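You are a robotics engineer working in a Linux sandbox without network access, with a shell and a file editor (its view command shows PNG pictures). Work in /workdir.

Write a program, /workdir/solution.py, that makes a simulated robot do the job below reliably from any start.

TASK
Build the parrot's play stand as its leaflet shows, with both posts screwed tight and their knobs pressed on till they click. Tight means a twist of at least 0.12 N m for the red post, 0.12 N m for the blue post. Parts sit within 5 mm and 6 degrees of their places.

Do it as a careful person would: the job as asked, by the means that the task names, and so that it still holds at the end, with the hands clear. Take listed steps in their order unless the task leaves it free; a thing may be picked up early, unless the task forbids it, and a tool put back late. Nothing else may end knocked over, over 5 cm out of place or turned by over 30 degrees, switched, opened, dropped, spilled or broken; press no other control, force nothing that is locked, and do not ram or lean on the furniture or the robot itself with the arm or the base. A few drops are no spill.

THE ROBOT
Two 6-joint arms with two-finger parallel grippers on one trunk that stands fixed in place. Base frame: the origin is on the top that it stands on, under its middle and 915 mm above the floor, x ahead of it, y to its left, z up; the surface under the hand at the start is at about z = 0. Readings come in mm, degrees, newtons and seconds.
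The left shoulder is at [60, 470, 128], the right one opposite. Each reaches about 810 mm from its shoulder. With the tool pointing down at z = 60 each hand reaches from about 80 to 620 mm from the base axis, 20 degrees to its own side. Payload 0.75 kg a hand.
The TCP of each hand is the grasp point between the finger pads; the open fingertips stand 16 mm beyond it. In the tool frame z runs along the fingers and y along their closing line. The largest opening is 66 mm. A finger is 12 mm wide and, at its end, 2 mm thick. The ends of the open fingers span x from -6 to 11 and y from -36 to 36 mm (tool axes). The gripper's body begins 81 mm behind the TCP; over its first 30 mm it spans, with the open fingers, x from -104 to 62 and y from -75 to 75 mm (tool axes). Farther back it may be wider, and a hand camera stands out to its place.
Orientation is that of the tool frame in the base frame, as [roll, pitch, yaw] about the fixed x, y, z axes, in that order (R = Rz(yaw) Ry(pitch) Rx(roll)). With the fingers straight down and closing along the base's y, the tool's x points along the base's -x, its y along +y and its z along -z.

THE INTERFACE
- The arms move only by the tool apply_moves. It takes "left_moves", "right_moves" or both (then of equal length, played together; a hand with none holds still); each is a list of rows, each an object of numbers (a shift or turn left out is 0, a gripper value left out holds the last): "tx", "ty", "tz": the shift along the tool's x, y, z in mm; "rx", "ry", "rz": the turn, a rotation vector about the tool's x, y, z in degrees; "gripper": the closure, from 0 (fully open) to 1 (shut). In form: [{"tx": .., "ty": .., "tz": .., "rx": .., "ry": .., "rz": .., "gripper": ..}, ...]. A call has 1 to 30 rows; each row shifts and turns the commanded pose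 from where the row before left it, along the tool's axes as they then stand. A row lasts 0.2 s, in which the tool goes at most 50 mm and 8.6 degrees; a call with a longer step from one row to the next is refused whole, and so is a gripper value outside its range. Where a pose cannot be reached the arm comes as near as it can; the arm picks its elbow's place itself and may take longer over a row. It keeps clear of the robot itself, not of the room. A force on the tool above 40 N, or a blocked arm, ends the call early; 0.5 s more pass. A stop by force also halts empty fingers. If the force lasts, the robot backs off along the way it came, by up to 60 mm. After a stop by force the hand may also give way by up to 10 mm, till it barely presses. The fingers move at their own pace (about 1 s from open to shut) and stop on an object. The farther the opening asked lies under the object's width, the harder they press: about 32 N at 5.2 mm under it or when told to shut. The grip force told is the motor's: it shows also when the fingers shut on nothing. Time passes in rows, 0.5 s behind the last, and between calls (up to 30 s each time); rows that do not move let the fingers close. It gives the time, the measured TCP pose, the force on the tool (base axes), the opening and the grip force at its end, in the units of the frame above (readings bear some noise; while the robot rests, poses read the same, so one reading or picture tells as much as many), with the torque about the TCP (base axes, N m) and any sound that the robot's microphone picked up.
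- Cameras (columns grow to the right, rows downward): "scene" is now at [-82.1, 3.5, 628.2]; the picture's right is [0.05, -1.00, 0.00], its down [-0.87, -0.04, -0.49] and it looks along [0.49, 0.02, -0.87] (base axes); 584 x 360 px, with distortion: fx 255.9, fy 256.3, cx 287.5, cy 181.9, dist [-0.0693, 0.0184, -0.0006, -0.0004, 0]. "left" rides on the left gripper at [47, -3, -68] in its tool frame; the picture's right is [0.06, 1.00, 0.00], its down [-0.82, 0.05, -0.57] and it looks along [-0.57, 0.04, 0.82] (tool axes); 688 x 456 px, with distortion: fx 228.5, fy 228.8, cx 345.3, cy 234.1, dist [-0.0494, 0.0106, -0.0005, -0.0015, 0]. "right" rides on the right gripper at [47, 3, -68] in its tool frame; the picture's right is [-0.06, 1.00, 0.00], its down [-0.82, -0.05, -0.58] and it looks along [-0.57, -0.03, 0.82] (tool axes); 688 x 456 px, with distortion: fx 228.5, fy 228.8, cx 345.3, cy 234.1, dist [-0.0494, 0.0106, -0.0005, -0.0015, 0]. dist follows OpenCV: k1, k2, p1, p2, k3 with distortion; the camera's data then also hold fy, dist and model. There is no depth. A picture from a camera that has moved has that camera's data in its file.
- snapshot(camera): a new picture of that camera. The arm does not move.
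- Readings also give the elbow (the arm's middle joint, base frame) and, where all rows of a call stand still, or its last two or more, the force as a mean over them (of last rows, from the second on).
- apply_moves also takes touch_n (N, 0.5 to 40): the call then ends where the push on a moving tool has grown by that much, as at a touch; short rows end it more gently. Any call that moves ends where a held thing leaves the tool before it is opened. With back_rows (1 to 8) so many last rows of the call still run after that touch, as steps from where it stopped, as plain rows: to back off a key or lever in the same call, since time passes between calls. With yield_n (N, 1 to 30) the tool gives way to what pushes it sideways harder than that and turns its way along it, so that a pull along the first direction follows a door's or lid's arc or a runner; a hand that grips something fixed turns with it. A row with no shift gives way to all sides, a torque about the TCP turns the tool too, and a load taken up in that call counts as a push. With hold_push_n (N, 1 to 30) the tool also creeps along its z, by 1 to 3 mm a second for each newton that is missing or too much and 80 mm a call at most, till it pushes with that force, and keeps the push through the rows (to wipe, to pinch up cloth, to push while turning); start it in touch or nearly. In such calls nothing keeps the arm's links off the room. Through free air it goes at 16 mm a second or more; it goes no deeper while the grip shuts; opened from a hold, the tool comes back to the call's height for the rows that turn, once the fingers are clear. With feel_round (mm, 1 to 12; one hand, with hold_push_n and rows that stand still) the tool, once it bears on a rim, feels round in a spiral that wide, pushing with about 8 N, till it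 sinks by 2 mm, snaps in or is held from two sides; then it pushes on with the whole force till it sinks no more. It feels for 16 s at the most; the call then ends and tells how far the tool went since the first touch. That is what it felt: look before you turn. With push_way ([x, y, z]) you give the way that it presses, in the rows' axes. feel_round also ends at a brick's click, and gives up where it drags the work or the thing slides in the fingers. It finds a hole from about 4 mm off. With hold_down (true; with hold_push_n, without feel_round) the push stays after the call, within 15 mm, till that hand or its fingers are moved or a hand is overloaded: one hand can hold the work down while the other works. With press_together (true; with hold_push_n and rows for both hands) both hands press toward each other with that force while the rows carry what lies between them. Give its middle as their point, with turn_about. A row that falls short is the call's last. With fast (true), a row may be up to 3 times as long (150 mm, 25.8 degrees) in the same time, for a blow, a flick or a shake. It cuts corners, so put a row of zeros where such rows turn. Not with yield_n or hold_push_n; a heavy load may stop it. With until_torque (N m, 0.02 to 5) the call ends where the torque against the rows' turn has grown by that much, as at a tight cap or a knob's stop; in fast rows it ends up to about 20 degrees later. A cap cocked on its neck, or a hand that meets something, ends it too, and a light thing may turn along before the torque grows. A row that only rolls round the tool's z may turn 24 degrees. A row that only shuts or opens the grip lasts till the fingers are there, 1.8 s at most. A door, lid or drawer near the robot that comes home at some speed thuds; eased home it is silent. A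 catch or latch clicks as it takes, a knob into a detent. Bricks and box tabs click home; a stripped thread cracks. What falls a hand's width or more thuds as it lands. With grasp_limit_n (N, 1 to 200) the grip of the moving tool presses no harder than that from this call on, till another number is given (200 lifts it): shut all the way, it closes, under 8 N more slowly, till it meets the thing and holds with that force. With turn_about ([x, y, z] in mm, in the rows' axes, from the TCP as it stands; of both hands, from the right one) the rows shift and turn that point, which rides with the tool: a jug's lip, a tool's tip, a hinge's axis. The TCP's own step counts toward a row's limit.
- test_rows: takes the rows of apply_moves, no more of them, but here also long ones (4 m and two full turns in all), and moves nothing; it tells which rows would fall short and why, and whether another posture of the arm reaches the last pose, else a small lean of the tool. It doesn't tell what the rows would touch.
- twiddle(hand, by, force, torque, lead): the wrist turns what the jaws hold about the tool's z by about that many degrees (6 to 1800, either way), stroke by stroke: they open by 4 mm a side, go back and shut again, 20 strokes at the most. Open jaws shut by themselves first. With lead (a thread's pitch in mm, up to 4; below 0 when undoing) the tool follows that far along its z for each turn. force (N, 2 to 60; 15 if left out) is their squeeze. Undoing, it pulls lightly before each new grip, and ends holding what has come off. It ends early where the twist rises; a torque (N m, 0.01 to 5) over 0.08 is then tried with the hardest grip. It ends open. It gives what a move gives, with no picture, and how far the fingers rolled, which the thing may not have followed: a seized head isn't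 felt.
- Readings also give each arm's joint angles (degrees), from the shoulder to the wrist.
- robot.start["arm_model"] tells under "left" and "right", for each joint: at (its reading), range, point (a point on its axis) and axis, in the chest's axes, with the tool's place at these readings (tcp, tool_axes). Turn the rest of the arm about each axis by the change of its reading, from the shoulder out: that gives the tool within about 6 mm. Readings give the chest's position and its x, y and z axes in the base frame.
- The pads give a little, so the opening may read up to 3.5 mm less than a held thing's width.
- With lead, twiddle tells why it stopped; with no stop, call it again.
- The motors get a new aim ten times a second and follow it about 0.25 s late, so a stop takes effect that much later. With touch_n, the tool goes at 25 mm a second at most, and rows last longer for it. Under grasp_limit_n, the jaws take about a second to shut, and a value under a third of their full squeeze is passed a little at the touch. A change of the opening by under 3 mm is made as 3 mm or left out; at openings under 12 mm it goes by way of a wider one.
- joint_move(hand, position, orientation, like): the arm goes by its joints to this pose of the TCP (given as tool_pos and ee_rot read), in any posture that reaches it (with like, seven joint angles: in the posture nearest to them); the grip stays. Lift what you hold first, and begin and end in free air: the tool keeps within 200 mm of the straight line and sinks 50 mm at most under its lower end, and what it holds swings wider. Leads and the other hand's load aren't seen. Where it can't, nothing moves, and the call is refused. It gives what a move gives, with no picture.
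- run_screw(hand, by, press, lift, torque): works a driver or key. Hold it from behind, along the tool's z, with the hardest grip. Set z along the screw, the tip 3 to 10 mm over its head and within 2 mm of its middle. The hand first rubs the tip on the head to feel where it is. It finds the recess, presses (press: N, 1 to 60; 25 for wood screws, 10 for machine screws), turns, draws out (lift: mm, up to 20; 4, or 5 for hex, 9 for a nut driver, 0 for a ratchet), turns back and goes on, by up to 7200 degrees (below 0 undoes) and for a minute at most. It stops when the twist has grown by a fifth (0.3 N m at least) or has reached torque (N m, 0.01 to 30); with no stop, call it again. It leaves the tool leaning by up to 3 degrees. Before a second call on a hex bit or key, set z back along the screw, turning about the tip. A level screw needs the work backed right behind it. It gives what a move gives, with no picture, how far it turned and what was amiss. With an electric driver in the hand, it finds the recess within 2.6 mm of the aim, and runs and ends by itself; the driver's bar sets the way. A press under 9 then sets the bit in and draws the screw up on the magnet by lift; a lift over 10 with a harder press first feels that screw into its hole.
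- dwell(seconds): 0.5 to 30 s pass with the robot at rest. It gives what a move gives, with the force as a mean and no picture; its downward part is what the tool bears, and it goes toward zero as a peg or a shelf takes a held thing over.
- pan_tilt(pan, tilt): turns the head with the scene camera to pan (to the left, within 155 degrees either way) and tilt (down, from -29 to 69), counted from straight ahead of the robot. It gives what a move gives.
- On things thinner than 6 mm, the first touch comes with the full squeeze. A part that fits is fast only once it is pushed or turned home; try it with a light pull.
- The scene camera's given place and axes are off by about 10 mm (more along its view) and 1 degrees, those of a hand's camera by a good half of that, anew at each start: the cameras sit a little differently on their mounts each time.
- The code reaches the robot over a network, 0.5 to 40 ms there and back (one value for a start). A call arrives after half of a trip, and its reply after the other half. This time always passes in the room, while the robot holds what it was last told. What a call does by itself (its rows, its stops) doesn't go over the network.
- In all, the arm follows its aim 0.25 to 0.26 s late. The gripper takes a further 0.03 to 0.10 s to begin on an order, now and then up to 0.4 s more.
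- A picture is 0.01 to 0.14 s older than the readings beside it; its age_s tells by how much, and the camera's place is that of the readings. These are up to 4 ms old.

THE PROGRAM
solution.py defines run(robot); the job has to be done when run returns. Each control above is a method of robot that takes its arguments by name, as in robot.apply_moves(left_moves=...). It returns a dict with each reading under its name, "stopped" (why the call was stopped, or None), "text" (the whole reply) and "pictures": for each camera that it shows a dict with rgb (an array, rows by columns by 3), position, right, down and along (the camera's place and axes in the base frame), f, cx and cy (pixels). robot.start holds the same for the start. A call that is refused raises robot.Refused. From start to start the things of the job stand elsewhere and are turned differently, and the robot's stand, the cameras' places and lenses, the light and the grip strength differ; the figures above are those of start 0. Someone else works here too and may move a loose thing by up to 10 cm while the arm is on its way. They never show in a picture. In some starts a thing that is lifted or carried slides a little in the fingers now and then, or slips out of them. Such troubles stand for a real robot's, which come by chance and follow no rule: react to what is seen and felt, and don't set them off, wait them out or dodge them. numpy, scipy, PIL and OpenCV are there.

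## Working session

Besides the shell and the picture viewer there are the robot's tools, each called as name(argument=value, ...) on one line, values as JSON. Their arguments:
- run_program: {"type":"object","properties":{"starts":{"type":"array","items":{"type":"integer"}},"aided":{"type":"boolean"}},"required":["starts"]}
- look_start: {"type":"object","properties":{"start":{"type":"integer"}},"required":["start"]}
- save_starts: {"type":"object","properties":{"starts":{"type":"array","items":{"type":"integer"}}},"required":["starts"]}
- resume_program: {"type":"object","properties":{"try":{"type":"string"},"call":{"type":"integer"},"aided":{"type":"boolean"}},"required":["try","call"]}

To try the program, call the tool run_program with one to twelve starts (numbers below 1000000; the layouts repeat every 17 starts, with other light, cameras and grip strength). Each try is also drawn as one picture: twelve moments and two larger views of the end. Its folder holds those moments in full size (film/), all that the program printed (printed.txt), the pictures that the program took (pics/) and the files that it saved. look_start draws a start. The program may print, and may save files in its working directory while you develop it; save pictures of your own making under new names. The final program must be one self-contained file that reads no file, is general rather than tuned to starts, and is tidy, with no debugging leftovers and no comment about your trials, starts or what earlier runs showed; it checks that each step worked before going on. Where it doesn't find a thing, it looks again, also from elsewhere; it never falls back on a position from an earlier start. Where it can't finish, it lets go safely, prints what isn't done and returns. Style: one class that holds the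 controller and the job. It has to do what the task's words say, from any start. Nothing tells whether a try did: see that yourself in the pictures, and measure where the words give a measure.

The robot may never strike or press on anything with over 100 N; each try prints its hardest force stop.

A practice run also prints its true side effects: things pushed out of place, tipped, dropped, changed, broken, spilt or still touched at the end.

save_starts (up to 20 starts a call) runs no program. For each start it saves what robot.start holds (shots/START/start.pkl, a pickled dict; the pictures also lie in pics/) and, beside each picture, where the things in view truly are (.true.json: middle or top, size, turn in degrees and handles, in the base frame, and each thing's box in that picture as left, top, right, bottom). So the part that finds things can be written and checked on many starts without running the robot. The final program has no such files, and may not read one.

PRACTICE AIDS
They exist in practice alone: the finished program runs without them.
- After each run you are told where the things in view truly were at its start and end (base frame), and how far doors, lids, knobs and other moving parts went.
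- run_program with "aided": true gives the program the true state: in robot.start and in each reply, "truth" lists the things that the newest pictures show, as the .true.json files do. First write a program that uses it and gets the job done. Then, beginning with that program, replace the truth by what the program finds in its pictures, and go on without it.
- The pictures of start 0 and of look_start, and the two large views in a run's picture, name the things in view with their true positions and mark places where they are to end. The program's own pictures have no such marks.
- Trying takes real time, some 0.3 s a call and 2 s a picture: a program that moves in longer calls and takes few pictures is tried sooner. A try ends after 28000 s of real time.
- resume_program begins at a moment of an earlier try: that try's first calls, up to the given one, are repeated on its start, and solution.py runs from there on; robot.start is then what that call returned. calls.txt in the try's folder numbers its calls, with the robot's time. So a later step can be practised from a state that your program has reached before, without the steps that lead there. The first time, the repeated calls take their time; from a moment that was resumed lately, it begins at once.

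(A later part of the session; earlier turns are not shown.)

```bash
cd /workdir && cat src/e_arm.py src/c_parts.py
```

```text
# ---------------------------------------------------------------- the arms

HANDS = ('left', 'right')
SHOULDERS = {'left': np.array([60.0, 470.0, 128.0]), 'right': np.array([60.0, -470.0, 128.0])}
MIRROR = {'left': np.array([-1, 1, 1, -1, 1, -1]), 'right': np.ones(6)}
UPPER_ARM, ELBOW_BEND, FOREARM, HAND = 305.94, 11.31, 300.0, 200.0
JOINT_LOW, JOINT_HIGH = np.array([-120, -95, 25, -165, -98, -168]), np.array([120, 64, 168, 165, 122, 168])
DOWN = about(1, 180.0)
OPEN = 66.0
LEVERS = np.array([8.0, 8.0, 6.5, 3.5, 4.0, 1.8])  # about how far each joint moves the gripper, per degree
# How far each joint trails its command: per N m that it bears, by friction, and by friction per N m.
TRAIL = np.array([[0, -0.155, -0.13, -0.3, -0.3, 0], [0.27, 0.15, 0.28, 0.12, 0.1, 0.24], [0, 0.07, 0.03, 0, 0, 0]]).T
TRAIL_SPREAD = np.array([[0, 0.03, 0.03, 0.15, 0.15, 0], [0.08, 0.1, 0.1, 0.04, 0.05, 0.08], [0, 0.01, 0.01, 0, 0, 0]]).T


def joints_of(reading, hand):
    return np.delete(np.array(reading[hand + '_joint angles'], float), 2) * MIRROR[hand]


def links(hand, q):
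    """The tool's pose, and a point and the axis of each joint.  Joint angles are counted alike for both arms."""
    base = pose(SHOULDERS[hand]) @ about(2, q[..., 0])
    elbow = base @ about(1, q[..., 1] + ELBOW_BEND) @ pose(UPPER_ARM * Z) @ about(1, q[..., 2] - ELBOW_BEND)
    wrist = elbow @ pose(FOREARM * Z) @ about(2, q[..., 3])
    tool = wrist @ about(1, q[..., 4]) @ about(2, q[..., 5]) @ pose(HAND * Z)
    return (tool, np.stack([t[..., :3, 3] for t in (base, base, elbow, wrist, wrist, wrist)], -2),
            np.stack([t[..., :3, k] for t, k in zip((base, base, elbow, wrist, wrist, tool), (2, 1, 1, 2, 1, 2))], -2))


def joints_for(hand, tool, near=np.zeros(6)):
    """The joint angles for a pose of the tool, with the forearm's roll nearest to that of near; NaN out of reach."""
    wrist = tool[..., :3, 3] - HAND * tool[..., :3, 2] - SHOULDERS[hand]
    out, up, span = length(wrist[..., :2]), wrist[..., 2], length(wrist)
    span = np.where((span > 60) & (span < UPPER_ARM + FOREARM), span, np.nan)
    upper = np.arctan2(out, up) - np.arccos((span ** 2 + UPPER_ARM ** 2 - FOREARM ** 2) / (2 * span * UPPER_ARM))
    fore = np.degrees(np.arctan2(out - UPPER_ARM * np.sin(upper), up - UPPER_ARM * np.cos(upper)))
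    q1, q2 = np.degrees(np.arctan2(wrist[..., 1], wrist[..., 0])), np.degrees(upper) - ELBOW_BEND
    rest = about(1, -fore) @ about(2, -q1) @ tool
    q4, q5, q6 = np.degrees([np.arctan2(rest[..., 1, 2], rest[..., 0, 2]), np.arccos(np.clip(rest[..., 2, 2], -1, 1)),
                             np.arctan2(rest[..., 2, 1], -rest[..., 2, 0])])
    flip = np.abs(wrap(q4 - near[..., 3])) > 90
    return np.stack([q1, q2, fore - q2, wrap(q4 + 180 * flip), np.where(flip, -q5, q5), wrap(q6 + 180 * flip)], -1)


def leeway(q):
    """How far the nearest joint is from the end of its useful range; the wrist also keeps off the shoulder's axis."""
    out = UPPER_ARM * np.sin(np.radians(q[..., 1] + ELBOW_BEND)) + FOREARM * np.sin(np.radians(q[..., 1] + q[..., 2]))
    return np.nan_to_num(np.minimum(np.minimum(q - JOINT_LOW, JOINT_HIGH - q).min(-1), (out - 70) / 3), nan=-99)


def joint_way(a, b, count):
    """Postures from a to b, along which the forearm does not roll while the wrist is nearly straight."""
    q = np.linspace(a, b, count)
    shares = np.cumsum(np.r_[0, np.clip(np.abs(q[1:, 4] + q[:-1, 4]) / 30 - 0.5, 1e-6, 1)])
    q[:, 3] = a[3] + (b[3] - a[3]) * shares / shares[-1]
    return q


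def burdens(hand, q):
    """The torque of the arm's own weight on each joint, in N m."""
    tool, points, axes = links(hand, q)
    centres = np.array([points[1:3].mean(0), points[2:4].mean(0), apply(tool, (-10, 0, -120))])
    weights = np.array([[8, 7.5, 9]] * 2 + [[0, 7.5, 9]] + [[0, 0, 9]] * 3) / 1000
    return (cross(((centres - points[:, None]) * weights[..., None]).sum(1), -Z) * axes).sum(1)


# Spheres (x, y, z, radius) in the tool's frame: a shut finger, from its tip up, and the gripper's body.
FINGER = np.array([(2.7 + x * (11 - 0.34 * z - radius) + 0.03 * (z - 16), 1.2 - 0.1 * z + radius, z, radius)
                   for z, radius in ((14.3, 1.7), (8, 3), (0, 4.5), (-11, 6.5), (-25, 9), (-45, 12)) for x in BOTH]
                  + [(7 * x, 18, -68, 13) for x in BOTH])
GRIPPER = np.vstack([*[beads(solid, 17) for solid in (box(-19, 19, -80, 80, -106, -73), box(-42, 25, -20, 20, -138, -88),
                                                       box(-40, 40, -40, 40, -175, -130))],
                     [(53, 0, -84, 11), (48, 0, -76, 9), (36, 0, -88, 7)],
                     [(x, y, z, 15) for x, z in ((-94, -111), (-76, -120), (-56, -124)) for y in (-18, 0, 18)]])
TIPS, FINGERS, LIMBS = 12, 2 * len(FINGER), 16  # how many of an arm's spheres, counted from the front or the back


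def arm_spheres(hand, q, opening):
    """Spheres that fill the arm."""
    tool, points, _ = links(hand, q)
    fingers = ((FINGER + [0, opening / 2, 0, 0])[:, None] * [[1, 1, 1, 1], [1, -1, 1, 1]]).reshape(-1, 4)
    shares = np.linspace(0, 1, LIMBS // 2)[:, None]
    limbs = np.concatenate([points[..., k, None, :] * (1 - shares) + points[..., k + 1, None, :] * shares for k in (1, 2)], -2)
    return np.concatenate([moved_spheres(tool, np.vstack([fingers, GRIPPER])),
                           np.concatenate([limbs, np.full(limbs.shape[:-1] + (1,), 48.0)], -1)], -2)


# ---------------------------------------------------------------- where each part belongs, and ways to hold it

def seats():
    """Where each part belongs, in the frame of the base and in the order of the leaflet."""
    foot, shoulder = BASE_TOP - SLOT_DEPTH, BASE_TOP - STUD + SHOULDER
    return {'red post': flat(-POST_X, POST_Y, BASE_TOP - STUD), 'blue post': flat(POST_X, POST_Y, BASE_TOP - STUD),
            'yellow ring': flat(-POST_X, POST_Y, BASE_TOP), 'green ring': flat(POST_X, POST_Y, BASE_TOP),
            'perch': flat(0, POST_Y, shoulder),
            'red knob': flat(-POST_X, POST_Y, shoulder + 18), 'blue knob': flat(POST_X, POST_Y, shoulder + 18),
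            'side 1': flat(-SLOT_X, SLOT_Y, foot), 'side 2': flat(SLOT_X, SLOT_Y, foot),
            **{f'rung {k + 1}': flat(0, SLOT_Y + middle, foot + top - NOTCH_DEPTH + PEG) for k, (middle, top) in enumerate(STAIRS)},
            'cup 1': flat(-CUP_X, CUP_Y, BASE_TOP), 'cup 2': flat(CUP_X, CUP_Y, BASE_TOP)}


def hold_at(point, lean=0.0, yaw=0.0, depth=0.0, roll=0.0):
    """A tool pose whose pads close on the point, depth beyond the TCP; it leans with its camera's side down."""
    return pose(point) @ about(0, roll) @ about(2, yaw) @ about(1, -lean) @ DOWN @ pose((-2.5, 0, -depth))


RUBS = [(0, 1.2, 1.2, 1.2)] * 3


def style(width, opening, turns, holds, rims, within, ends=(0, 0, 0), rest=0.0, back=35.0, cant=0.0, rubs=RUBS):
    """How a part is handled.

    holds are pairs of a tool pose and a cost, and turns are those that leave the part as it was.  On its way down to
    its seat the part has to pass rims at the given heights, with its ends (this point and the opposite one) aimed
    within so much; it comes to rest at a height of rest.  A cant about its y makes one edge of its foot dip in first.
    """
    return Record(width=width, opening=opening, turns=turns, rims=rims, within=within, rest=rest, back=back, cant=cant, rubs=rubs,
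                  rise=rims[0] + 15, ends=np.outer(BOTH, ends), holds=np.array([hold for hold, _ in holds]), costs=np.array([cost for _, cost in holds]))


ANY_YAW, EITHER_WAY = about(2, np.arange(0, 360, 15.0)), about(2, np.array([0.0, 180.0]))
STYLES = {
    'post': style(22, 50, ANY_YAW, [(hold_at(height * Z, lean, depth=depth), abs(height - 52) / 12 + abs(lean - 56) / 40 + depth / 4)
                                    for height in (52, 64, 76, 100) for lean in (56, 68, 80) for depth in (2, 9)],
                  [STUD], [0.35], rest=6.5),
    'ring': style(48, OPEN, ANY_YAW, [(hold_at(9.5 * Z, 52, depth=10), 0)], [POST_LENGTH - STUD, SHOULDER - STUD], [3, 0.6]),
    'perch': style(18, 26, EITHER_WAY, [(hold_at((x, 0, 9), lean, 0, 9, roll), abs(x) / 30 + abs(lean) / 50 + abs(roll) / 25)
                                        for x in (0, -25, 25) for lean in (0, -20, 20, 35, 48) for roll in (0, -12, 12, -22, 22)],
                   [POST_LENGTH - SHOULDER], [0.6], POST_X * X),
    'knob': style(31, 52, ANY_YAW, [(hold_at(12.5 * Z, lean, depth=9), abs(lean - 20) / 30) for lean in (0, 20, 35, 50, 60)], [13], [0.5], rest=2),
    'side': style(8, 32, np.eye(4)[None], [(hold_at((0, y, z), lean, yaw), abs(y - 10) / 30 + abs(z - 72) / 40 + abs(lean) / 120)
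                                           for y, z in ((17, 72), (17, 85), (0, 65), (0, 72), (-15, 55)) for yaw in (-90, 90)
                                           for lean in (0, -15, 15, -30, 30, 45)], [SLOT_DEPTH], [0.7], 70 * Y, back=60, cant=10,
                  rubs=[(2.6, 0, 1.8, 0), (-0.3, 1.1, 0, 0.8), (-0.3, 1.2, 1.2, 1.2)]),
    'rung': style(15, 36, (EITHER_WAY[:, None] @ about(0, np.arange(-50, 51, 10.0))).reshape(-1, 4, 4),
                  [(hold_at((0, 0, 0), lean, depth=10), abs(lean) / 30) for lean in (0, -15, 15, 30)], [NOTCH_DEPTH + 2], [1.0], SLOT_X * X),
    'cup': style(55, OPEN, ANY_YAW, [(hold_at(33 * Z, lean, depth=2), abs(lean) / 30) for lean in (0, 15, 30, 45, 60)], [8.5], [1.0])}
SCREW_HOLD = pose((SHOULDER - 32) * Z) @ DOWN


def sideways(errors):
    """The worse of the sideways misses of two ends."""
    return length(errors[:4].reshape(2, 2)).max()


def trim(errors, rates, joints, level=False):
    """The small turn of some joints that best undoes the sideways misses of two ends, a tilt and a height."""
    weights = 1 / np.array([0.3, 0.3, 0.3, 0.3, 0.7, 0.7, 0.4 if level else 1.5])
    rates = rates * joints * weights[:, None]
    return -np.linalg.solve(rates.T @ rates + 0.4 * np.eye(6), rates.T @ (errors * weights))


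# ---------------------------------------------------------------- the kit

TRAY_FLOOR, TRAY_RIM, BASE_TOP = 5.0, 13.0, 26.0
POST_X, POST_Y, STUD, SHOULDER, POST_LENGTH = 108.0, 72.0, 14.0, 174.0, 205.0
SLOT_X, SLOT_Y, SLOT_DEPTH = 45.0, -30.0, 16.0
CUP_X, CUP_Y = 102.4, -54.9
STAIRS = [(-52.5 + 35 * k, 50.0 + 28 * k) for k in range(4)]  # middle and top of each step of a ladder side
NOTCH_DEPTH, PEG = 12.0, 4.4
BOTH = (-1, 1)


def base_shape():
    edges = [prism(rectangle(-140, 140, -110, 110, 0), BASE_TOP * Z, 'wood', 5.0)]
    probes = [(lattice((-125, -65, -20, 20, 65, 125), (-98, -5, 25), [BASE_TOP]), 'wood', 1.0),
              (spokes(24) * [190, 160, 0] + BASE_TOP * Z, 'wood', -0.3)]
    for sign, hue in zip(BOTH, ('red', 'blue')):
        disc = np.array([sign * POST_X, POST_Y, BASE_TOP])
        edges += [circle(disc, Z, 28.7, hue, True),
                  outline(rectangle(sign * SLOT_X - 4.35, sign * SLOT_X + 4.35, SLOT_Y - 70.4, SLOT_Y + 70.4, BASE_TOP),
                          Z, 'dark', True)]
        probes += [(disc + 21 * spokes(8), hue, 1.0), (disc + 37 * spokes(8), hue, -0.5)]
    return shape(edges, solids=[box(-140, 140, -110, 110, 0, BASE_TOP),
                                *[drum(29, BASE_TOP, BASE_TOP + 8.5, sign * CUP_X, CUP_Y) for sign in BOTH]],
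                 probes=probes, period=360)


def post_shape(hue):
    """The origin is the tip of the threaded stud."""
    heights = np.linspace(35, 165, 6)
    return shape([circle(SHOULDER * Z, Z, 11, hue), circle(STUD * Z, -Z, 11, hue), circle(POST_LENGTH * Z, Z, 5, 'wood')],
                 [rod((STUD + 8) * Z, SHOULDER * Z, 11, hue), rod(SHOULDER * Z, (POST_LENGTH - 1) * Z, 5, 'wood')],
                 solids=[drum(3, 0, STUD), drum(11, STUD, SHOULDER), drum(5, SHOULDER, POST_LENGTH)],
                 probes=[(lattice((-4, 4), (-4, 4), heights), hue, 1.0), (lattice((-14, 14), (-14, 14), heights), hue, -0.4),
                         (lattice([0], [0], (0, 200)), hue, -0.3), (lattice([0], [0], (182, 190, 198)), 'wood', 0.1)],
                 rest=3.0, falls=[pose((-94, 0, 11)) @ about(1, 90)])


def ring_shape(hue):
    edges = [circle(13.7 * Z, Z, 12, hue, side=-1)]
    for top, way in ((16, Z), (0, -Z)):
        edges += [circle(top * Z - 2.3 * way, way, 24, hue, bevel=(1, 0)), circle(top * Z, way, 21.7, hue, bevel=(0, 1))]
    return shape(edges, [rod(2 * Z, 14 * Z, 24, hue)], solids=[drum(6, 0.5, 15.5, *17.5 * way[:2]) for way in spokes(12)],
                 probes=[(18 * spokes(12) + 14 * Z, hue, 1.0), (35 * spokes(12) + 9 * Z, hue, -0.7)])


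def knob_shape(hue):
    return shape(ball=(11.9 * Z, 15.7, hue), solids=[drum(14.5, 6.5, 17.5), drum(10.5, 0, 23.5)],
                 probes=[(9 * spokes(8) + 12 * Z, hue, 1.0), (25 * spokes(12) + 12 * Z, hue, -2.0)])


def perch_shape():
    ends = [(sign * POST_X - 12, sign * POST_X + 12) for sign in BOTH]
    along = np.linspace(-114, 114, 14)
    return shape([*[prism(rectangle(*end, -12, 12, 0), 18 * Z, 'wood') for end in ends],
                  *[circle(np.array([sign * POST_X, 0, 18]), Z, 5.5, 'dark', True, step=2) for sign in BOTH]],
                 [rod((-96, 0, 9), (96, 0, 9), 9, 'wood')],
                 solids=[box(-96, 96, -9, 9, 0, 18, 0), *[box(*end, -12, 12, 0, 18) for end in ends]],
                 probes=[(lattice(along, (-4, 4), [10]), 'wood', 1.0), (lattice(along, (-19, 19), [10]), 'wood', -1.0),
                         (lattice((-130, 130), [0], [10]), 'wood', -0.3)], period=180)


def side_shape():
    """A ladder side stands across x, with its tall end toward +y."""
    corners, solids, inside, outside = [(-70, 0), (70, 0)], [], [], [(0, -80, 25), (0, 80, 25), (0, 80, 105)]
    for middle, top in STAIRS[::-1]:
        floor = top - NOTCH_DEPTH
        corners += [(middle + 17.5, top), (middle + 5.1, top), (middle + 5.1, floor), (middle - 5.1, floor),
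                    (middle - 5.1, top), (middle - 17.5, top)]
        solids += [box(-4, 4, middle - 17.5, middle + 17.5, 0, floor), box(-4, 4, middle - 17.5, middle - 5.1, floor - 5, top),
                   box(-4, 4, middle + 5.1, middle + 17.5, floor - 5, top)]
        inside += [(0, middle + shift, height) for shift in (-11, 11) for height in (15, top - 5)]
        outside += [(0, middle - 5, top + 15), (-12, middle, 0), (12, middle, 0)]
    edges = prism([(-4, y, z) for y, z in corners], 8 * X, 'orange')
    return shape([edges[(edges[:, 2] > 12) | (np.abs(edges[:, 1]) > 45)]], solids=solids, period=360,
                 probes=[(np.array(inside, float), 'orange', 1.0), (np.array(outside, float), 'orange', -0.8)])


def rung_shape():
    """The origin is the middle of the rung, which lies along x."""
    along = np.linspace(-35, 35, 6)
    return shape([circle(sign * end * X, sign * X, radius, 'wood', step=2) for sign in BOTH for end, radius in ((39, 7.5), (55, PEG))],
                 [rod(-39 * X, 39 * X, 7.5, 'wood'), *[rod(sign * 39 * X, sign * 55 * X, PEG, 'wood') for sign in BOTH]],
                 solids=[box(-39, 39, -7.5, 7.5, -7.5, 7.5, 0), box(-55, 55, -PEG, PEG, -PEG, PEG, 0)],
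                 probes=[(lattice(along, (-3, 3), [0]), 'wood', 0.75), (lattice((-49, 49), [0], [0]), 'wood', 0.25),
                         (lattice(along, (-15, 15), [0]), 'wood', -1.0), (lattice((-64, 64), [0], [0]), 'wood', -0.5)],
                 period=180, rest=7.3)


def cup_shape():
    return shape([circle(35 * Z, Z, 27.5, 'steel', True)], solids=[drum(22, 0, 18), drum(26, 18, 34)],
                 probes=[(27.5 * way[None] + 35 * Z, 'rim %d' % (k % 12), 1 / 24) for k, way in enumerate(spokes(24))])


def finger_shape(opening):
    """The edges of the fingers that their own camera sees, in the tool's frame."""
    lines = (((7, 0, 16), (-2.4, 0, 15.9), (0, -1, 0.3)), ((-2.4, 0, 15.9), (-28.86, 7.25, -55), (-0.3, -1, 0)),
             ((7.84, 2.43, 14), (15.29, 19.91, -25), (1, 1, 0)))
    return shape([line((a + opening / 2 * Y) * [1, sign, 1], (b + opening / 2 * Y) * [1, sign, 1], (0.3, 0, -1),
                       np.multiply(out, [1, sign, 1]), 'finger', True, 2.0) for a, b, out in lines for sign in BOTH])


def kit():
    """The shape of each thing by its name, in the order in which they are best searched for."""
    return {'base': base_shape(), 'red post': post_shape('red'), 'blue post': post_shape('blue'),
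            'red knob': knob_shape('red'), 'blue knob': knob_shape('blue'),
            'yellow ring': ring_shape('yellow'), 'green ring': ring_shape('green'), 'perch': perch_shape(),
            **{f'side {k}': side_shape() for k in (1, 2)}, **{f'rung {k}': rung_shape() for k in (1, 2, 3, 4)},
            **{f'cup {k}': cup_shape() for k in (1, 2)}}
```

```bash
cd /workdir && cat src/g_motion.py src/h_survey.py
```

```text
    # ------------------------------------------------------------ room
    # Joint angles in plans are the true ones; as_told() turns them into readings.

    def posture(self, arm):
        return arm.q + arm.errors[:6] + arm.errors[6:] * burdens(arm.hand, arm.q)

    def as_told(self, arm, q):
        return q - arm.errors[:6] - arm.errors[6:] * burdens(arm.hand, q - arm.errors[:6])

    def footing(self, arm):
        return arm.tool.parent.place @ pose(-SHOULDERS[arm.hand])

    def joints_to(self, arm, tools, near=np.zeros(6)):
        return joints_for(arm.hand, inverse(self.footing(arm)) @ tools @ inverse(arm.tool.place), near)

    def arm_spheres(self, arm, q=None, opening=None):
        spheres = arm_spheres(arm.hand, self.posture(arm) if q is None else q, arm.opening if opening is None else opening)
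        spheres[..., :3] = apply(self.footing(arm), spheres[..., :3])
        return spheres

    def room(self, spheres, things):
        """The distance of each sphere from the things and the surroundings, as far as it matters."""
        least = np.minimum(spheres[..., 2] - spheres[..., 3], 35.0)
        for form, place in [(thing.form, self.where(thing)) for thing in things] + [(form, np.eye(4)) for form in SURROUNDINGS]:
            points = apply(inverse(place), spheres[..., :3])
            near = (np.abs(points - form.middle) < form.half + spheres[..., 3:] + 35).all(-1)
            if near.any():
                distances = np.min([distance_to(solid, points[near]) for solid in form.solids], 0)
                least[near] = np.minimum(least[near], distances - spheres[near][:, 3])
        return least

    def clearances(self, arm, q, opening=None, alone=False):
        """How far each sphere of the arm keeps from everything else at these postures.

        Unless alone, what it holds counts as part of it, and the other arm as an obstacle.
        """
        spheres = self.arm_spheres(arm, q, opening)
        floors = np.zeros(spheres.shape[-2])
        floors[FINGERS:] = TRAY_RIM
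        floors[:-LIMBS] += TALLEST_PART * self.surveying
        if arm.held and not alone:
            tools = self.footing(arm) @ links(arm.hand, q)[0]
            spheres = np.concatenate([spheres, moved_spheres(tools @ arm.held.place, arm.held.form.beads)], -2)
            floors = np.r_[floors, np.full(len(arm.held.form.beads), TRAY_FLOOR)]
        least = np.minimum(self.room(spheres, [thing for thing in self.known() if thing is not arm.held]),
                           spheres[..., 2] - spheres[..., 3] - floors)
        return least if alone else np.minimum(least, sphere_gaps(spheres, self.other_arms(arm.hand)) - 12)

    def rate(self, arm, tools, opening):
        """Costs and joint angles for a stack of ways, each a list of tool poses; the cost is infinite where one fails."""
        q = self.joints_to(arm, tools)
        spare = leeway(q - arm.errors[:6]).min(-1)
        fine = (spare > 0) & (np.abs(q[..., 4]).min(-1) > 10) & (np.abs(np.diff(q, axis=-2, prepend=q[..., :1, :])).max((-1, -2)) < 45)
        costs = np.full(fine.shape, np.inf)
        if fine.any():
            clear = np.concatenate([self.clearances(arm, some, opening, alone=True).min(-2)
                                    for some in np.array_split(q[fine], fine.sum() // 100 + 1)])
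            groups = np.stack([group.min(-1) for group in np.split(clear, [TIPS, FINGERS], -1)], -1)
            costs[fine] = np.where((groups > [-1.5, 0, 2]).all(-1), 0, np.inf) + (
                3 * (np.maximum(1 - groups / [4, 9, 28], 0) ** 2).sum(-1) + np.maximum(12 - spare[fine], 0) / 8
                + np.maximum(np.abs(q[fine][:, 0, 3]) - 20, 0) / 60 + np.abs(q[fine][:, 0, 5]) / 400
                + np.maximum(30 - np.abs(q[fine][:, 0, 4]), 0) / 20 + np.maximum(58 - q[fine][..., 2].min(-1), 0) / 10)
        return costs, q

    def plan(self, arm, goal, margin=30.0):
        """A chain of postures that leads the arm to the goal with room to spare, or None."""
        start = self.posture(arm)
        ends = np.array([start, goal])
        at_ends = self.clearances(arm, ends).min(-1)

        def free(a, b):
            q = joint_way(a, b, int(np.abs((b - a) * LEVERS).sum() / 25) + 2)
            away = np.abs((q[:, None] - ends) * LEVERS).sum(-1)
            return (self.clearances(arm, q).min(-1) >= np.minimum((at_ends - 0.5 + 0.1 * away).min(1), margin)).all()

        if free(start, goal):
            return [start, goal]
        chance = np.random.default_rng(0)
        for boldness in (0.3, 0.6, 1.2):
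            vias = []
            for end, other in (ends, ends[::-1]):
                tool = links(arm.hand, end)[0]
                raised = joints_for(arm.hand, np.array([shifted(tool, (Z - back * tool[:3, 2]) * rise / (1 + back))
                                                        for back in (0, 3) for rise in (30, 70, 120, 180)]), end)
                drawn = end + chance.normal(size=(24, 6)) * [15, 15, 25, 15, 40, 40] * boldness + [0, -35 * boldness, 0, 0, 0, 0]
                drawn += (other - end) * chance.uniform(0, 0.4, (24, 1))
                vias.append([end] + [via for via in np.vstack([raised, drawn])
                                     if leeway(via - arm.errors[:6]) > 0 and abs(via[4]) > 20 and free(end, via)])
            chains = sorted(([start, a, b, goal] for a in vias[0] for b in vias[1]),
                            key=lambda chain: length(np.diff(chain, axis=0) * LEVERS).sum())
            for chain in chains[:40] + chains[40::6]:
                if free(chain[1], chain[2]):
                    return chain
        return None

    # ------------------------------------------------------------ moving

    def rows_to(self, arm, aims):
        """The rows that take the commanded pose through the aims."""
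        rows = []
        for aim in aims:
            step = gap(arm.aim, aim)
            for part in between(arm.aim, aim, int(max(length(step[:3]) / 49, length(step[3:]) / 8.5)) + 1):
                step = gap(np.eye(4), inverse(arm.aim) @ part)
                rows.append(dict(zip(('tx', 'ty', 'tz', 'rx', 'ry', 'rz'), step.tolist()), gripper=arm.closure))
                arm.aim = part
        return rows

    def command(self, arm, aims, **options):
        """Moves the commanded pose through the aims, and tells what went amiss, if anything."""
        for first in range(0, len(aims), 24):
            rows = self.rows_to(arm, aims[first:first + 24])
            for some in (rows[:30], rows[30:]):
                amiss = some and self.note(self.robot.apply_moves(**{arm.hand + '_moves': some}, **options))
                if amiss:
                    self.guess_aim(arm)
                    if arm.held:
                        self.allow_slip(arm, 3)
                        self.note(self.robot.dwell(seconds=1.0))
                    return amiss
        return None

    def guess_aim(self, arm):
        """After a stop, or a skill of the robot's own, the commanded pose is only roughly known."""
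        arm.aim, arm.aim_known = links(arm.hand, self.ahead(arm, arm.q)[0])[0], False

    def reset_aim(self, arm):
        """Tells the arm outright to stay where it is, so that rows count from a known pose again."""
        self.guess_aim(arm)
        with suppress(self.robot.Refused):
            self.note(self.robot.joint_move(hand=arm.hand, position=arm.aim[:3, 3].tolist(),
                                            orientation=Rotation.from_matrix(arm.aim[:3, :3]).as_euler('xyz', degrees=True).tolist(),
                                            like=list(self.reading[arm.hand + '_joint angles'])))
            arm.aim_known = True

    def ahead(self, arm, told, lead=np.zeros(6)):
        """The command that brings the joints to these angles, and the terms of which their trail is made up.

        lead is 1 or -1 for a joint that is moving, and 0 for one that is to stay.
        """
        load = burdens(arm.hand, told)
        terms = np.c_[load, lead, lead * np.abs(load)]
        return told + (arm.trail * terms).sum(1) + arm.bias, terms

    def track(self, arm, postures, free=True, **options):
        """Leads the arm through the postures; in free air, it learns from where it ends how its joints trail."""
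        aims, before, lead = [], arm.q, np.zeros(6)
        for q in postures:
            told = self.as_told(arm, q)
            lead = np.clip(lead + (told - before) / 0.12, -1, 1)
            aim, terms = self.ahead(arm, told, lead)
            aims.append(aim)
            before = told
        stopped = self.command(arm, links(arm.hand, np.array(aims))[0], **options)
        arm.aim_known &= not free or abs(told[4]) < 15 or np.abs((told - arm.q) * LEVERS).max() < 25
        if free and arm.aim_known and abs(told[4]) > 15:
            linked = (arm.trail_covariance @ terms[..., None])[..., 0]
            gains = linked / ((linked * terms).sum(1) + (0.18 + 0.6 * (1 - np.abs(lead))) ** 2)[:, None]
            short = np.clip(told - arm.q, -0.6, 0.6) + arm.bias
            arm.trail += gains * short[:, None]
            arm.bias = 0.55 * short
            arm.trail_covariance += (0.03 * TRAIL_SPREAD[:, None]) ** 2 * np.eye(3) - gains[:, :, None] * linked[:, None]
        return stopped

    def travel(self, arm, goal):
        """Takes the arm to a posture by a clear way."""
        if not arm.aim_known:
            self.reset_aim(arm)
        chain = self.plan(arm, goal) or self.plan(arm, goal, 12.0)
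        if not chain:
            raise Trouble(f'the {arm.hand} arm finds no clear way')
        dense = np.vstack([joint_way(a, b, 30) for a, b in zip(chain, chain[1:])])
        tools = links(arm.hand, dense)[0]
        steps = np.max([length(np.diff(tools[:, :3, 3], axis=0)) / 42, length(turn_of(inverse(tools[:-1]) @ tools[1:])) / 7.5,
                        np.abs(np.diff(dense, axis=0)).max(1) / 8], 0)
        clock = np.r_[0, np.cumsum(steps + 1e-9)]
        count = int(clock[-1]) + 1
        times = np.interp(np.arange(1, count + 4), [0, 1, count + 0.01, count + 2], [0, min(0.5, clock[-1] / 3), max(clock[-1] - 0.7, clock[-1] * 2 / 3), clock[-1]])
        self.expect_free(self.track(arm, np.array([np.interp(times, clock, joint) for joint in dense.T]).T))

    def expect_free(self, stopped):
        if stopped:
            raise Trouble(stopped)

    def reaches(self, arm, tools):
        """Whether the arm can take these poses from its present posture."""
        q = self.joints_to(arm, tools, self.posture(arm))
        return leeway(q - arm.errors[:6]).min() > min(leeway(arm.q), -2.5) - 0.5

    def glide(self, arm, tool, pace=15.0, **options):
        """Moves the tool along a straight line, by pace a row."""
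        here = self.where(arm.tool)
        step = gap(here, tool)
        tools = between(here, tool, int(max(length(step[:3]), 4 * length(step[3:])) / pace) + 1)
        if not self.reaches(arm, tools):
            raise Trouble(f'the {arm.hand} arm cannot reach')
        q = self.joints_to(arm, tools, self.posture(arm))
        self.expect_free(self.track(arm, np.vstack([q, q[-1]]), **options))

    def creep(self, arm, change, **options):
        """Turns some joints a little; the others are told to stay where their friction holds them best."""
        self.expect_free(self.track(arm, self.posture(arm) + np.outer((0.5, 1, 1), change), **options))

    def wiggle(self, arm, change, ways):
        """Turns the commanded joints by change, and swings them to and fro along three ways."""
        times = np.linspace(0, 1, 17)[1:, None]
        swings = np.sqrt(np.abs(np.sin(np.pi * times))) * np.sin(2 * np.pi * (times * [2.5, 2.5, 1.6] + [0, 0.25, 0]))
        aims = joints_for(arm.hand, arm.aim, arm.q) + np.minimum(4 * times, 1) * change + swings @ ways
        self.expect_free(self.command(arm, links(arm.hand, aims)[0]))

    def grip(self, arm, opening, **options):
        arm.closure = float(np.clip(1 - opening / OPEN, 0, 1))
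        self.command(arm, [arm.aim], **options)

    def park(self, arm):
        rest = np.array([8 * np.sign(SHOULDERS[arm.hand][1]), -32, 100, 0, 92, 0])
        if np.abs(self.posture(arm) - rest).max() > 5:
            self.travel(arm, rest)

    def take_post(self, arm, tools, costs, others):
        """Takes a hand to the cheapest of the poses that it can get to clear of other spheres; tells whether there was one."""
        if arm.closure:
            self.grip(arm, OPEN)
        more, q = self.rate(arm, tools[:, None], OPEN)
        costs = np.where(more < np.inf, costs + more + np.abs(q[:, 0, 5]) / 200, np.inf)
        roomy = (q[k, 0] for k in np.argsort(costs)[:120] if costs[k] < np.inf and self.clearances(arm, q[k]).min() > 16
                 and sphere_gaps(self.arm_spheres(arm, q[k]), others).min() > 35)
        for posture in islice(roomy, 6):
            if self.plan(arm, posture):
                self.travel(arm, posture)
                return True
        return False

    def view(self, arm, spot, distance=370.0):
        """Takes a picture of a spot on the table with a hand's camera from above, if the arm can."""
        eye, point = arm.camera.place[:3, 3], np.r_[spot, 0.0]
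        tools = (pose(point) @ ANY_YAW[:, None] @ about(1, np.array([0, -15, -30.0])) @ DOWN
                 @ pose(-eye - distance * unit([-0.27, 0, 1]))).reshape(-1, 4, 4)
        if self.take_post(arm, tools, angle_between(apply(tools, eye[None])[:, 0] - point, Z) / 15, self.other_arms(arm.hand)):
            return self.take_picture(arm.hand)
        return None

    def watch(self, arm, points, way):
        """Posts a hand's camera where it best adds to what the other hand sees of the points, out of that one's way."""
        def sharpness(cameras, spheres):
            sights = apply(inverse(cameras), points)
            seen = (np.abs(sights[..., :2]) < sights[..., 2:] * [1.2, 0.85]).all(-1) & np.array(
                [~behind_spheres(spheres, camera[:3, 3], points) for camera in cameras])
            ways = unit(points - cameras[:, None, :3, 3])[..., :2]
            return (np.eye(2) - 0.95 * ways[..., None] * ways[..., None, :]) * (seen / length(sights) ** 2)[..., None, None]

        worker, eye = self.other(arm), arm.camera.place[:3, 3]
        spheres = np.vstack([moved_spheres(self.where(thing), thing.form.beads) for thing in self.known() if thing is not self.base])
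        spheres = spheres[sphere_gaps(spheres, np.c_[points, np.zeros(len(points))]) > 25]
        tools = (pose(points.mean(0)) @ ANY_YAW[:, None, None] @ about(1, np.array([-38, -25, -10.0]))[:, None] @ DOWN
                 @ pose(-eye - np.outer((130, 170, 230, 320), unit([-0.57, 0, 1])))).reshape(-1, 4, 4)
        both = (sharpness(self.where(worker.camera)[None], spheres) + np.eye(2) / 900 ** 2
                + sharpness(tools @ arm.camera.place, np.vstack([spheres, self.arm_spheres(worker)])))
        swept = self.arm_spheres(worker, self.joints_to(worker, way, self.posture(worker))).reshape(-1, 4)
        return self.take_post(arm, tools, np.linalg.eigvalsh(both).min((1, 2)) ** -0.5 / 25, swept[~np.isnan(swept[:, 0])])

    # ------------------------------------------------------------ finding the parts

    def survey(self):
        """Finds every part, and learns how each arm and camera lies to its readings."""
        for arm in self.arms.values():
            self.park(arm)
        picture = self.take_picture('scene')
        self.find('scene', picture, self.base)
        for name, thing in self.things.items():
            if name.split()[0] in HUES:
                self.find('scene', picture, thing)
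        for hand, spots in SURVEY_SPOTS.items():
            for spot in spots:
                picture = self.view(self.arms[hand], spot)
                if picture and spot is spots[0]:
                    self.find(hand, picture, self.base, afresh=not self.base.found)
                if picture:
                    self.look(hand, picture)
                    for thing in self.things.values():
                        if not thing.found and thing is not self.base:
                            self.find(hand, picture, thing, area_around(spot))
            self.park(self.arms[hand])
        for thing in self.things.values():
            if not thing.found:
                with suppress(Trouble):
                    self.search(thing, WORK_AREA.mean(0))
        self.surveying = False

    def look_at(self, spot, distance=370.0):
        """Looks down on a spot with each free hand that can, the nearer one first; yields the hand and its picture."""
        for hand in sorted(HANDS, key=lambda hand: length(SHOULDERS[hand][:2] - spot)):
            if not self.arms[hand].held:
                self.park(self.other(self.arms[hand]))
                picture = self.view(self.arms[hand], spot, distance)
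                if picture:
                    yield hand, self.look(hand, picture)

    def is_there(self, thing):
        """Tells whether a close look shows a thing where it is believed to be."""
        self.loosen(thing, (1.5, 1.5, 0, 0, 0, turnable(thing.form, thing.place)))
        for hand, picture in self.look_at(apply(self.where(thing), thing.form.middle)[:2], 230 + thing.form.radius):
            if thing.share > 0.55 and thing.shown > 10:
                return True
        return False

    def search(self, thing, around):
        """Looks for a thing, standing or fallen: around a spot, from the head, and then ever farther from the spot."""
        def views():
            for hand, picture in self.look_at(around):
                yield hand, picture, area_around(around)
            for arm in self.arms.values():
                self.park(arm)
            yield 'scene', self.look('scene'), WORK_AREA
            grid = lattice((100, 350), np.arange(-500, 501, 200), [0])[:, :2]
            for spot in grid[np.argsort(length(grid - around))]:
                for hand, picture in islice(self.look_at(spot), 1):
                    yield hand, picture, area_around(spot)

        thing.found = False
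        for name, picture, area in views():
            thing.found = self.find(name, picture, thing, area, anyhow=True) and self.is_there(thing)
            if thing.found:
                return
        raise Trouble(f'the {thing.name} is nowhere to be seen')
```

```bash
cd /workdir && cat src/f_belief.py
```

```text
# ---------------------------------------------------------------- the controller and the job

PLAY = np.array([1.0, 1.0, 1.0, 0.22, 0.22, 0.22])  # how far a tool may lie from where its arm's model puts it
MISFIT = np.array([0.12, 0.12, 0.12, 0.0012, 0.0012, 0.0012, 0.35])  # of a shape in one picture: mm, radians, pixels
WRIST, SHOULDER_JOINT = np.array([0, 0, 0, 1, 1, 1.0]), np.eye(6)[1]
WORK_AREA = np.array([[-60.0, -630.0], [500.0, 630.0]])
SURVEY_SPOTS = {'left': [(250, 60), (240, 250)], 'right': [(260, -200), (340, -390)]}
TALLEST_PART = 215.0
SURROUNDINGS = [shape(solids=[solid]) for solid in (
    box(475, 600, -200, 200, 0, 100), box(505, 600, -640, 460, 0, 150), box(600, 660, -640, 460, 0, 330),
    box(410, 620, -800, -640, 0, 340), drum(50, 0, 70), box(-150, 18, -32, 32, 0, 120), box(-150, 0, -25, 25, 0, 220),
    box(-150, -25, -25, 25, 0, 560), box(-150, -10, -60, 60, 560, 700))]


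def area_around(spot, reach=170.0):
    return np.clip(spot + np.array([[-reach], [reach]]), *WORK_AREA)


class Trouble(Exception):
    """A step did not go as it should."""


class PlayStandBuilder:
    """Keeps a belief about the arms, cameras and parts, corrects it from pictures, and builds the stand.

    The belief is a tree of nodes, each with its pose in its parent's frame, and one covariance over all of them.
    """

    def __init__(self, robot):
        self.robot = robot
        self.reading = robot.start
        self.covariance = np.zeros((0, 0))
        self.nodes = []
        self.fixed = self.new_unknowns(np.zeros(6))
        self.arms = {hand: self.new_arm(hand) for hand in HANDS}
        self.cameras = {hand: arm.camera for hand, arm in self.arms.items()}
        self.cameras['scene'] = self.new_node(None, camera_pose(robot.start['pictures']['scene']), (9, 9, 11, 1, 1, 1))
        self.things = {name: self.new_thing(name, form) for name, form in kit().items()}
        self.base = self.things['base']
        self.surveying, self.watching, self.clicked = True, False, False

    # ------------------------------------------------------------ belief

    def new_unknowns(self, spreads):
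        count = len(self.covariance)
        self.covariance = np.pad(self.covariance, (0, len(spreads)))
        self.covariance[count:, count:] = np.diag(np.square(spreads))
        return np.arange(count, count + len(spreads))

    def new_node(self, parent, place, spreads, arm=None, **more):
        self.nodes.append(Record(parent=parent, place=place, at=self.new_unknowns(spreads), arm=arm, **more))
        return self.nodes[-1]

    def new_thing(self, name, form):
        """A thing is found while its place is known; it is fast once it is screwed tight or has clicked."""
        kind = next((word for word in name.split() if word in STYLES), 'base')
        return self.new_node(None, np.eye(4), np.zeros(6), name=name, form=form, kind=kind, style=STYLES.get(kind),
                             ends=STYLES[kind].ends if kind in STYLES else None, seat=seats().get(name),
                             found=False, fast=kind not in ('post', 'knob'), share=0.0, shown=0.0)

    def new_arm(self, hand):
        """An arm's unknowns: its stand, each joint's offset and sag, the play that is left, and the camera's mount."""
        q = joints_of(self.reading, hand)
        told = links(hand, q)[0]
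        arm = Record(hand=hand, q=q, aim=told, aim_known=False, calibrated=False, held=None, grasped=0.0, closure=0.0, opening=OPEN, errors=np.zeros(12),
                     bias=np.zeros(6), trail=TRAIL.copy(), trail_covariance=TRAIL_SPREAD[:, None] ** 2 * np.eye(3),
                     at=self.new_unknowns([1.2, 1.2, 1.2, 2.2, 2.2, 2.5, 0, 0.12, 0.2, 0.5, 0.5, 0]),
                     mount=inverse(told) @ camera_pose(self.robot.start['pictures'][hand]))
        stand = self.new_node(None, pose(SHOULDERS[hand]), (2, 2, 2, 0.3, 0.3, 0))
        arm.tool = self.new_node(stand, np.eye(4), PLAY, arm, ends=np.outer(BOTH, 15 * Y))
        arm.camera = self.new_node(arm.tool, arm.mount, (6, 6, 6, 0.5, 0.5, 0.5))
        return arm

    def locate(self, node):
        """The pose of a node, and how each unknown would shift and turn it (as a twist about the origin)."""
        outer, slopes = self.locate(node.parent) if node.parent else (np.eye(4), np.zeros((6, len(self.covariance))))
        if node.arm:
            arm, load = node.arm, burdens(node.arm.hand, node.arm.q)
            outer = outer @ pose(-SHOULDERS[arm.hand])
            tool, points, axes = links(arm.hand, arm.q + arm.errors[:6] + arm.errors[6:] * load)
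            joints = twists(apply(outer, points), axes @ outer[:3, :3].T)
            slopes[:, arm.at] = np.c_[joints, joints * load]
            outer = outer @ tool
        place = outer @ node.place
        slopes[:3, node.at[:3]] = outer[:3, :3]
        slopes[:, node.at[3:]] = twists(place[:3, 3], outer[:3, :3].T)
        return place, slopes

    def where(self, node):
        return self.locate(node)[0]

    def known(self):
        return [thing for thing in self.things.values() if thing.found and (thing.parent is not self.base or self.base.found)]

    def put(self, thing, place, spreads, parent=None):
        """Starts the belief about a thing afresh; place and spreads are in the frame of its new parent."""
        thing.parent, thing.place = parent, place
        self.covariance[thing.at] = self.covariance[:, thing.at] = 0
        self.loosen(thing, spreads)

    def loosen(self, node, spreads):
        self.covariance[node.at, node.at] += np.square(spreads)

    def allow_slip(self, arm, amount):
        """Allows for the held thing having slid between the pads by about so much, or swung about them."""
        thing = arm.held
        ways = block_diag(np.eye(3), np.eye(3))
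        ways[:3, 3:] = twists(6 * Z - thing.place[:3, 3], np.eye(3))[:3]
        ways *= amount * np.array([1, 0.3, 1, 0.5, 2, 0.5])
        self.covariance[np.ix_(thing.at, thing.at)] += ways @ ways.T

    def correct(self, change):
        for node in self.nodes:
            node.place = nudged(node.place, change[node.at])
        for arm in self.arms.values():
            arm.errors = arm.errors + change[arm.at]

    def follow(self, arm, q):
        """Takes in new joint angles; the farther the tool went, the less is known of its play."""
        step = gap(links(arm.hand, arm.q)[0], links(arm.hand, q)[0])
        arm.q = q
        kept = np.exp(-(length(step[:3]) + 3 * length(step[3:])) / 250)
        arm.tool.place = nudged(np.eye(4), kept * gap(np.eye(4), arm.tool.place))
        self.covariance[arm.tool.at] *= kept
        self.covariance[:, arm.tool.at] *= kept
        self.loosen(arm.tool, PLAY * np.sqrt((1.08 if step.any() else 1.02) - kept ** 2))

    def note(self, reading):
        """Takes in a reply of the robot, and tells what went amiss in that call, if anything."""
        self.reading = reading
        self.clicked |= 'snap' in reading['text']
        for hand, arm in self.arms.items():
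            self.follow(arm, joints_of(reading, hand))
            arm.opening = max(reading[hand + '_opening'], 0.0)
        for arm in self.arms.values():
            if arm.held and arm.opening < 3:
                thing, arm.held = arm.held, None
                self.put(thing, self.where(thing), np.zeros(6))
                thing.found = False
                self.guess_aim(arm)
                raise Trouble(f'the {thing.name} has slipped out of the fingers')
            if arm.held and abs(arm.opening - arm.grasped) > 2:
                self.allow_slip(arm, 3)
                arm.grasped = arm.opening
        return reading['stopped'] or ('a pose is out of reach' if 'out of reach' in reading['text'] else None)

    # ------------------------------------------------------------ seeing

    def study(self, camera, picture, things, spheres):
        """Corrects the belief so that the things lie on their edges in the picture.

        Each thing is left with how many of its edge points showed and the share of them that matched.
        """
        change, trusted, count = np.zeros(len(self.covariance)), np.ones(len(things)), len(things)
        for rounds in range(12):
            picture.pose, eye_slopes = self.locate(camera)
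            places, slopes = zip(*[self.locate(thing) for thing in things])
            marks = visible_marks(picture, [(thing.form, place) for thing, place in zip(things, places)], spheres)
            owned = (marks.owners == np.arange(count)[:, None]).astype(float)
            if not len(marks.points):
                shown = share = np.zeros(count)
                break
            middles = np.array([apply(place, thing.form.middle) for thing, place in zip(things, places)])
            moves = np.array(slopes) - eye_slopes
            moves[:, :3] += np.cross(moves[:, 3:], middles[:, :, None], axis=1)
            linked = moves.reshape(6 * count, -1) @ self.covariance
            expected = linked @ moves.reshape(6 * count, -1).T
            grain = np.maximum(0.4 * length(marks.slopes), 1.0)
            rates = np.c_[marks.slopes, cross(marks.points - middles[marks.owners], marks.slopes), grain]
            own = expected.reshape(count, 6, count, 6)[np.arange(count), :, np.arange(count)]
            scatter = np.sqrt(np.abs(np.einsum('ni,nij,nj->n', rates[:, :6], own[marks.owners], rates[:, :6])))
            extra = np.minimum(3 * scatter, 45) * 0.6 ** rounds
            reaches = 2 * grain + extra
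            offsets, found = find_edges(picture, marks, reaches)
            last = rounds > 0 and np.percentile(extra / grain, 95) < 1.2 or rounds == 11
            misses, so_far = -offsets, (moves @ change).ravel()
            for narrowing in (2, 3, 4, 5, 5):
                widths = np.maximum(reaches / narrowing, 0.6 * grain)
                weights = (found * marks.weights * trusted[marks.owners] / np.maximum(widths, 0.9 * grain) ** 2
                           / (1 + (misses / widths) ** 2) ** 1.5)
                firm = ((owned * weights) @ (rates[:, :, None] * rates[:, None]).reshape(-1, 49)).reshape(-1, 7, 7)
                pull = ((owned * weights * offsets) @ rates)[..., None]
                eased = np.linalg.solve(np.eye(7) + firm * MISFIT ** 2, np.concatenate([firm, pull], 2))
                firm = block_diag(*eased[:, :6, :6])
                gain = np.linalg.inv(np.eye(6 * count) + firm @ expected)
                total = linked.T @ gain @ (firm @ so_far + eased[:, :6, 7].ravel())
                misses = ((moves @ (total - change))[marks.owners] * rates[:, :6]).sum(1) - offsets
                shown = owned @ marks.weights
                share = owned @ (marks.weights * found * (np.abs(misses) < 1.1 * grain)) / np.maximum(shown, 1)
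                if last and narrowing == 4:
                    trusted = (share > 0.3) & (shown > 4)
            self.correct(total - change)
            change = total
            if last:
                self.covariance -= linked.T @ gain @ firm @ linked
                self.covariance = (self.covariance + self.covariance.T) / 2
                break
        picture.pose = self.where(camera)
        for k, thing in enumerate(things):
            thing.shown, thing.share = shown[k], share[k]

    def calibrate(self, arm, picture):
        """Finds how a hand's camera sits on its mount, from the dark fingers in its picture; tells whether they matched."""
        fingers = Record(parent=arm.tool, place=np.eye(4), at=self.fixed, arm=None, form=finger_shape(OPEN))
        picture.pose = arm.mount
        marks = visible_marks(picture, [(fingers.form, fingers.place)], NO_SPHERES)
        shifts = lattice(*[np.arange(-16.5, 17, 1.5)] * 3)
        pixels = pixels_of(picture, marks.points - shifts[:, None])
        contrast = sample(picture.light, pixels + 4 * marks.normals) - sample(picture.light, pixels - 4 * marks.normals)
        best = shifts[np.minimum(contrast, 1).mean(1).argmax()]
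        self.put(arm.camera, shifted(arm.mount, best), (1.5, 1.5, 1.5, 0.5, 0.5, 0.5), arm.tool)
        self.study(arm.camera, picture, [fingers], NO_SPHERES)
        self.report('mount', arm.hand, best, gap(arm.mount, arm.camera.place), fingers.share)
        return fingers.share > 0.78

    def take_picture(self, name):
        """A picture with its camera's believed pose; that of a hand has its own fingers blanked out."""
        picture = develop(self.robot.snapshot(camera=name)['pictures'][name])
        if name in HANDS:
            arm = self.arms[name]
            if self.surveying and not arm.calibrated:
                arm.calibrated = self.calibrate(arm, picture)
            blank_fingers(picture, arm.camera.place, arm.opening)
        picture.pose = self.where(self.cameras[name])
        return picture

    def other_arms(self, name):
        return np.vstack([self.arm_spheres(arm) for hand, arm in self.arms.items() if hand != name])

    def look(self, name, picture=None):
        """Takes a picture and corrects the belief from it, with more doubt where it does not match at first."""
        picture = picture or self.take_picture(name)
        things, spheres, before, best = self.known(), self.other_arms(name), self.memory(), None
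        for doubt in (0, 1, 3, 7):
            self.recall(before)
            for arm in self.arms.values():
                self.loosen(arm.tool, min(doubt, 3) * PLAY * (arm.hand == name))
                if arm.held:
                    self.allow_slip(arm, doubt)
            self.loosen(self.base, doubt * np.array([1.5, 1.5, 0, 0, 0, 0.5]))
            self.study(self.cameras[name], picture, things, spheres)
            matches = [(thing.share, thing.shown) for thing in things]
            score = sum(share * np.sqrt(shown) for share, shown in matches) / max(sum(np.sqrt(shown) for _, shown in matches), 1)
            main = min([thing.share for thing in things if thing.shown > 20 and (thing is self.base or self.holder(thing))], default=1)
            if best is None or score + main > best[0] + 0.06:
                best = (score + main, self.memory(), matches)
            if score > 0.6 and main > 0.6 or doubt == 3 and main > 0.45:
                break
        self.recall(best[1])
        for thing, (share, shown) in zip(things, best[2]):
            thing.share, thing.shown = share, shown
        picture.pose = self.where(self.cameras[name])
        return picture

    def holder(self, thing):
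        return next((arm for arm in self.arms.values() if arm.held is thing), None)

    def pin(self, name, picture, thing, found):
        """Corrects the belief so that the thing shows about where a search of the picture has found it."""
        points = thing.form.middle + 0.6 * thing.form.radius * turnable(thing.form, found) * spokes(4) @ found[:3, :3]
        place, slopes = self.locate(thing)
        slopes = slopes - self.locate(self.cameras[name])[1]
        misses = (pixels_of(picture, apply(found, points)) - pixels_of(picture, apply(place, points))).ravel()
        rates = np.vstack([(pixels_of(picture, point + np.eye(3)) - pixels_of(picture, point)).T
                           @ (slopes[:3] + np.cross(slopes[3:], point, axis=0)) for point in apply(place, points)])
        noise = (4 if thing is self.base else 2.5) ** 2 * np.eye(len(misses))
        gain = self.covariance @ rates.T @ np.linalg.inv(rates @ self.covariance @ rates.T + noise)
        self.covariance -= gain @ rates @ self.covariance
        self.correct(gain @ misses)
        picture.pose = self.where(self.cameras[name])

    def memory(self):
        return ([(node.parent, node.place) for node in self.nodes], [arm.errors for arm in self.arms.values()],
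                self.covariance.copy())

    def recall(self, memory):
        for node, (parent, place) in zip(self.nodes, memory[0]):
            node.parent, node.place = parent, place
        for arm, errors in zip(self.arms.values(), memory[1]):
            arm.errors = errors
        self.covariance = memory[2].copy()

    def find(self, name, picture, thing, area=WORK_AREA, anyhow=False, afresh=True):
        """Searches a picture for a thing within the area, and tells whether it was there.

        With anyhow it may also have fallen, or lie on the base.  Unless afresh, the thing is taken to be where it was
        and the camera to be off.
        """
        camera, before, best = self.cameras[name], self.memory(), Record(merit=0.0)
        others = [other for other in self.known() if other is not thing and other.parent is not thing]
        spheres = np.vstack([self.other_arms(name), *[moved_spheres(self.where(other), other.form.beads)
                                                       for other in others if other is not self.base]])
        floors, slack = ([0], 0.1) if thing is self.base else ([TRAY_FLOOR / 2, BASE_TOP], 4) if anyhow else ([TRAY_FLOOR], 0.5)

        def possible(place, floor):
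            beads = moved_spheres(place, thing.form.beads)
            return self.room(beads, others).min() > -4 and (floor < BASE_TOP or self.room(beads - [0, 0, 9, 0], others).min() < 0)

        places = [(score, place) for floor in floors for lie in thing.form.lies[:None if anyhow else 1]
                  for score, place in likely_places(picture, thing.form, lie, floor, *area)[:40]
                  if score > 0.5 and (not afresh or possible(place, floor))]
        for score, place in sorted(places, key=lambda found: -found[0])[:8]:
            if afresh:
                self.put(thing, place, (100, 100, slack, slack, slack, 30 * turnable(thing.form, place)))
            self.pin(name, picture, thing, place)
            self.study(camera, picture, [thing], spheres)
            self.report('  cand', thing.name, name, round(float(score), 2), place[:3, 3], round(thing.share, 2), round(thing.shown))
            if thing.share > 0.55 and thing.shown > 10 and score * thing.share > max(best.merit, 0.36):
                best = Record(merit=score * thing.share, belief=self.memory(), match=(thing.share, thing.shown))
            self.recall(before)
            picture.pose = self.where(camera)
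            if best.merit > 0.7:
                break
        if best.merit:
            self.recall(best.belief)
            picture.pose = self.where(camera)
            thing.found, (thing.share, thing.shown) = True, best.match
        return best.merit > 0

    def has_moved(self, name, picture, thing):
        """Tells whether a loose thing matches a picture better nearby than where it was; if so it is believed there."""
        before, match, middle = self.memory(), (thing.share, thing.shown), apply(self.where(thing), thing.form.middle)
        if (self.find(name, picture, thing, area_around(middle[:2], 125), anyhow=True) and thing.share > match[0] + 0.2
                and length((apply(self.where(thing), thing.form.middle) - middle)[:2]) > 5):
            self.report('MOVED', thing.name, match, thing.share, middle, self.where(thing)[:3, 3])
            return True
        self.recall(before)
        picture.pose = self.where(self.cameras[name])
        thing.share, thing.shown = match
        return False

    def report(self, *words):
        print(*words)
```

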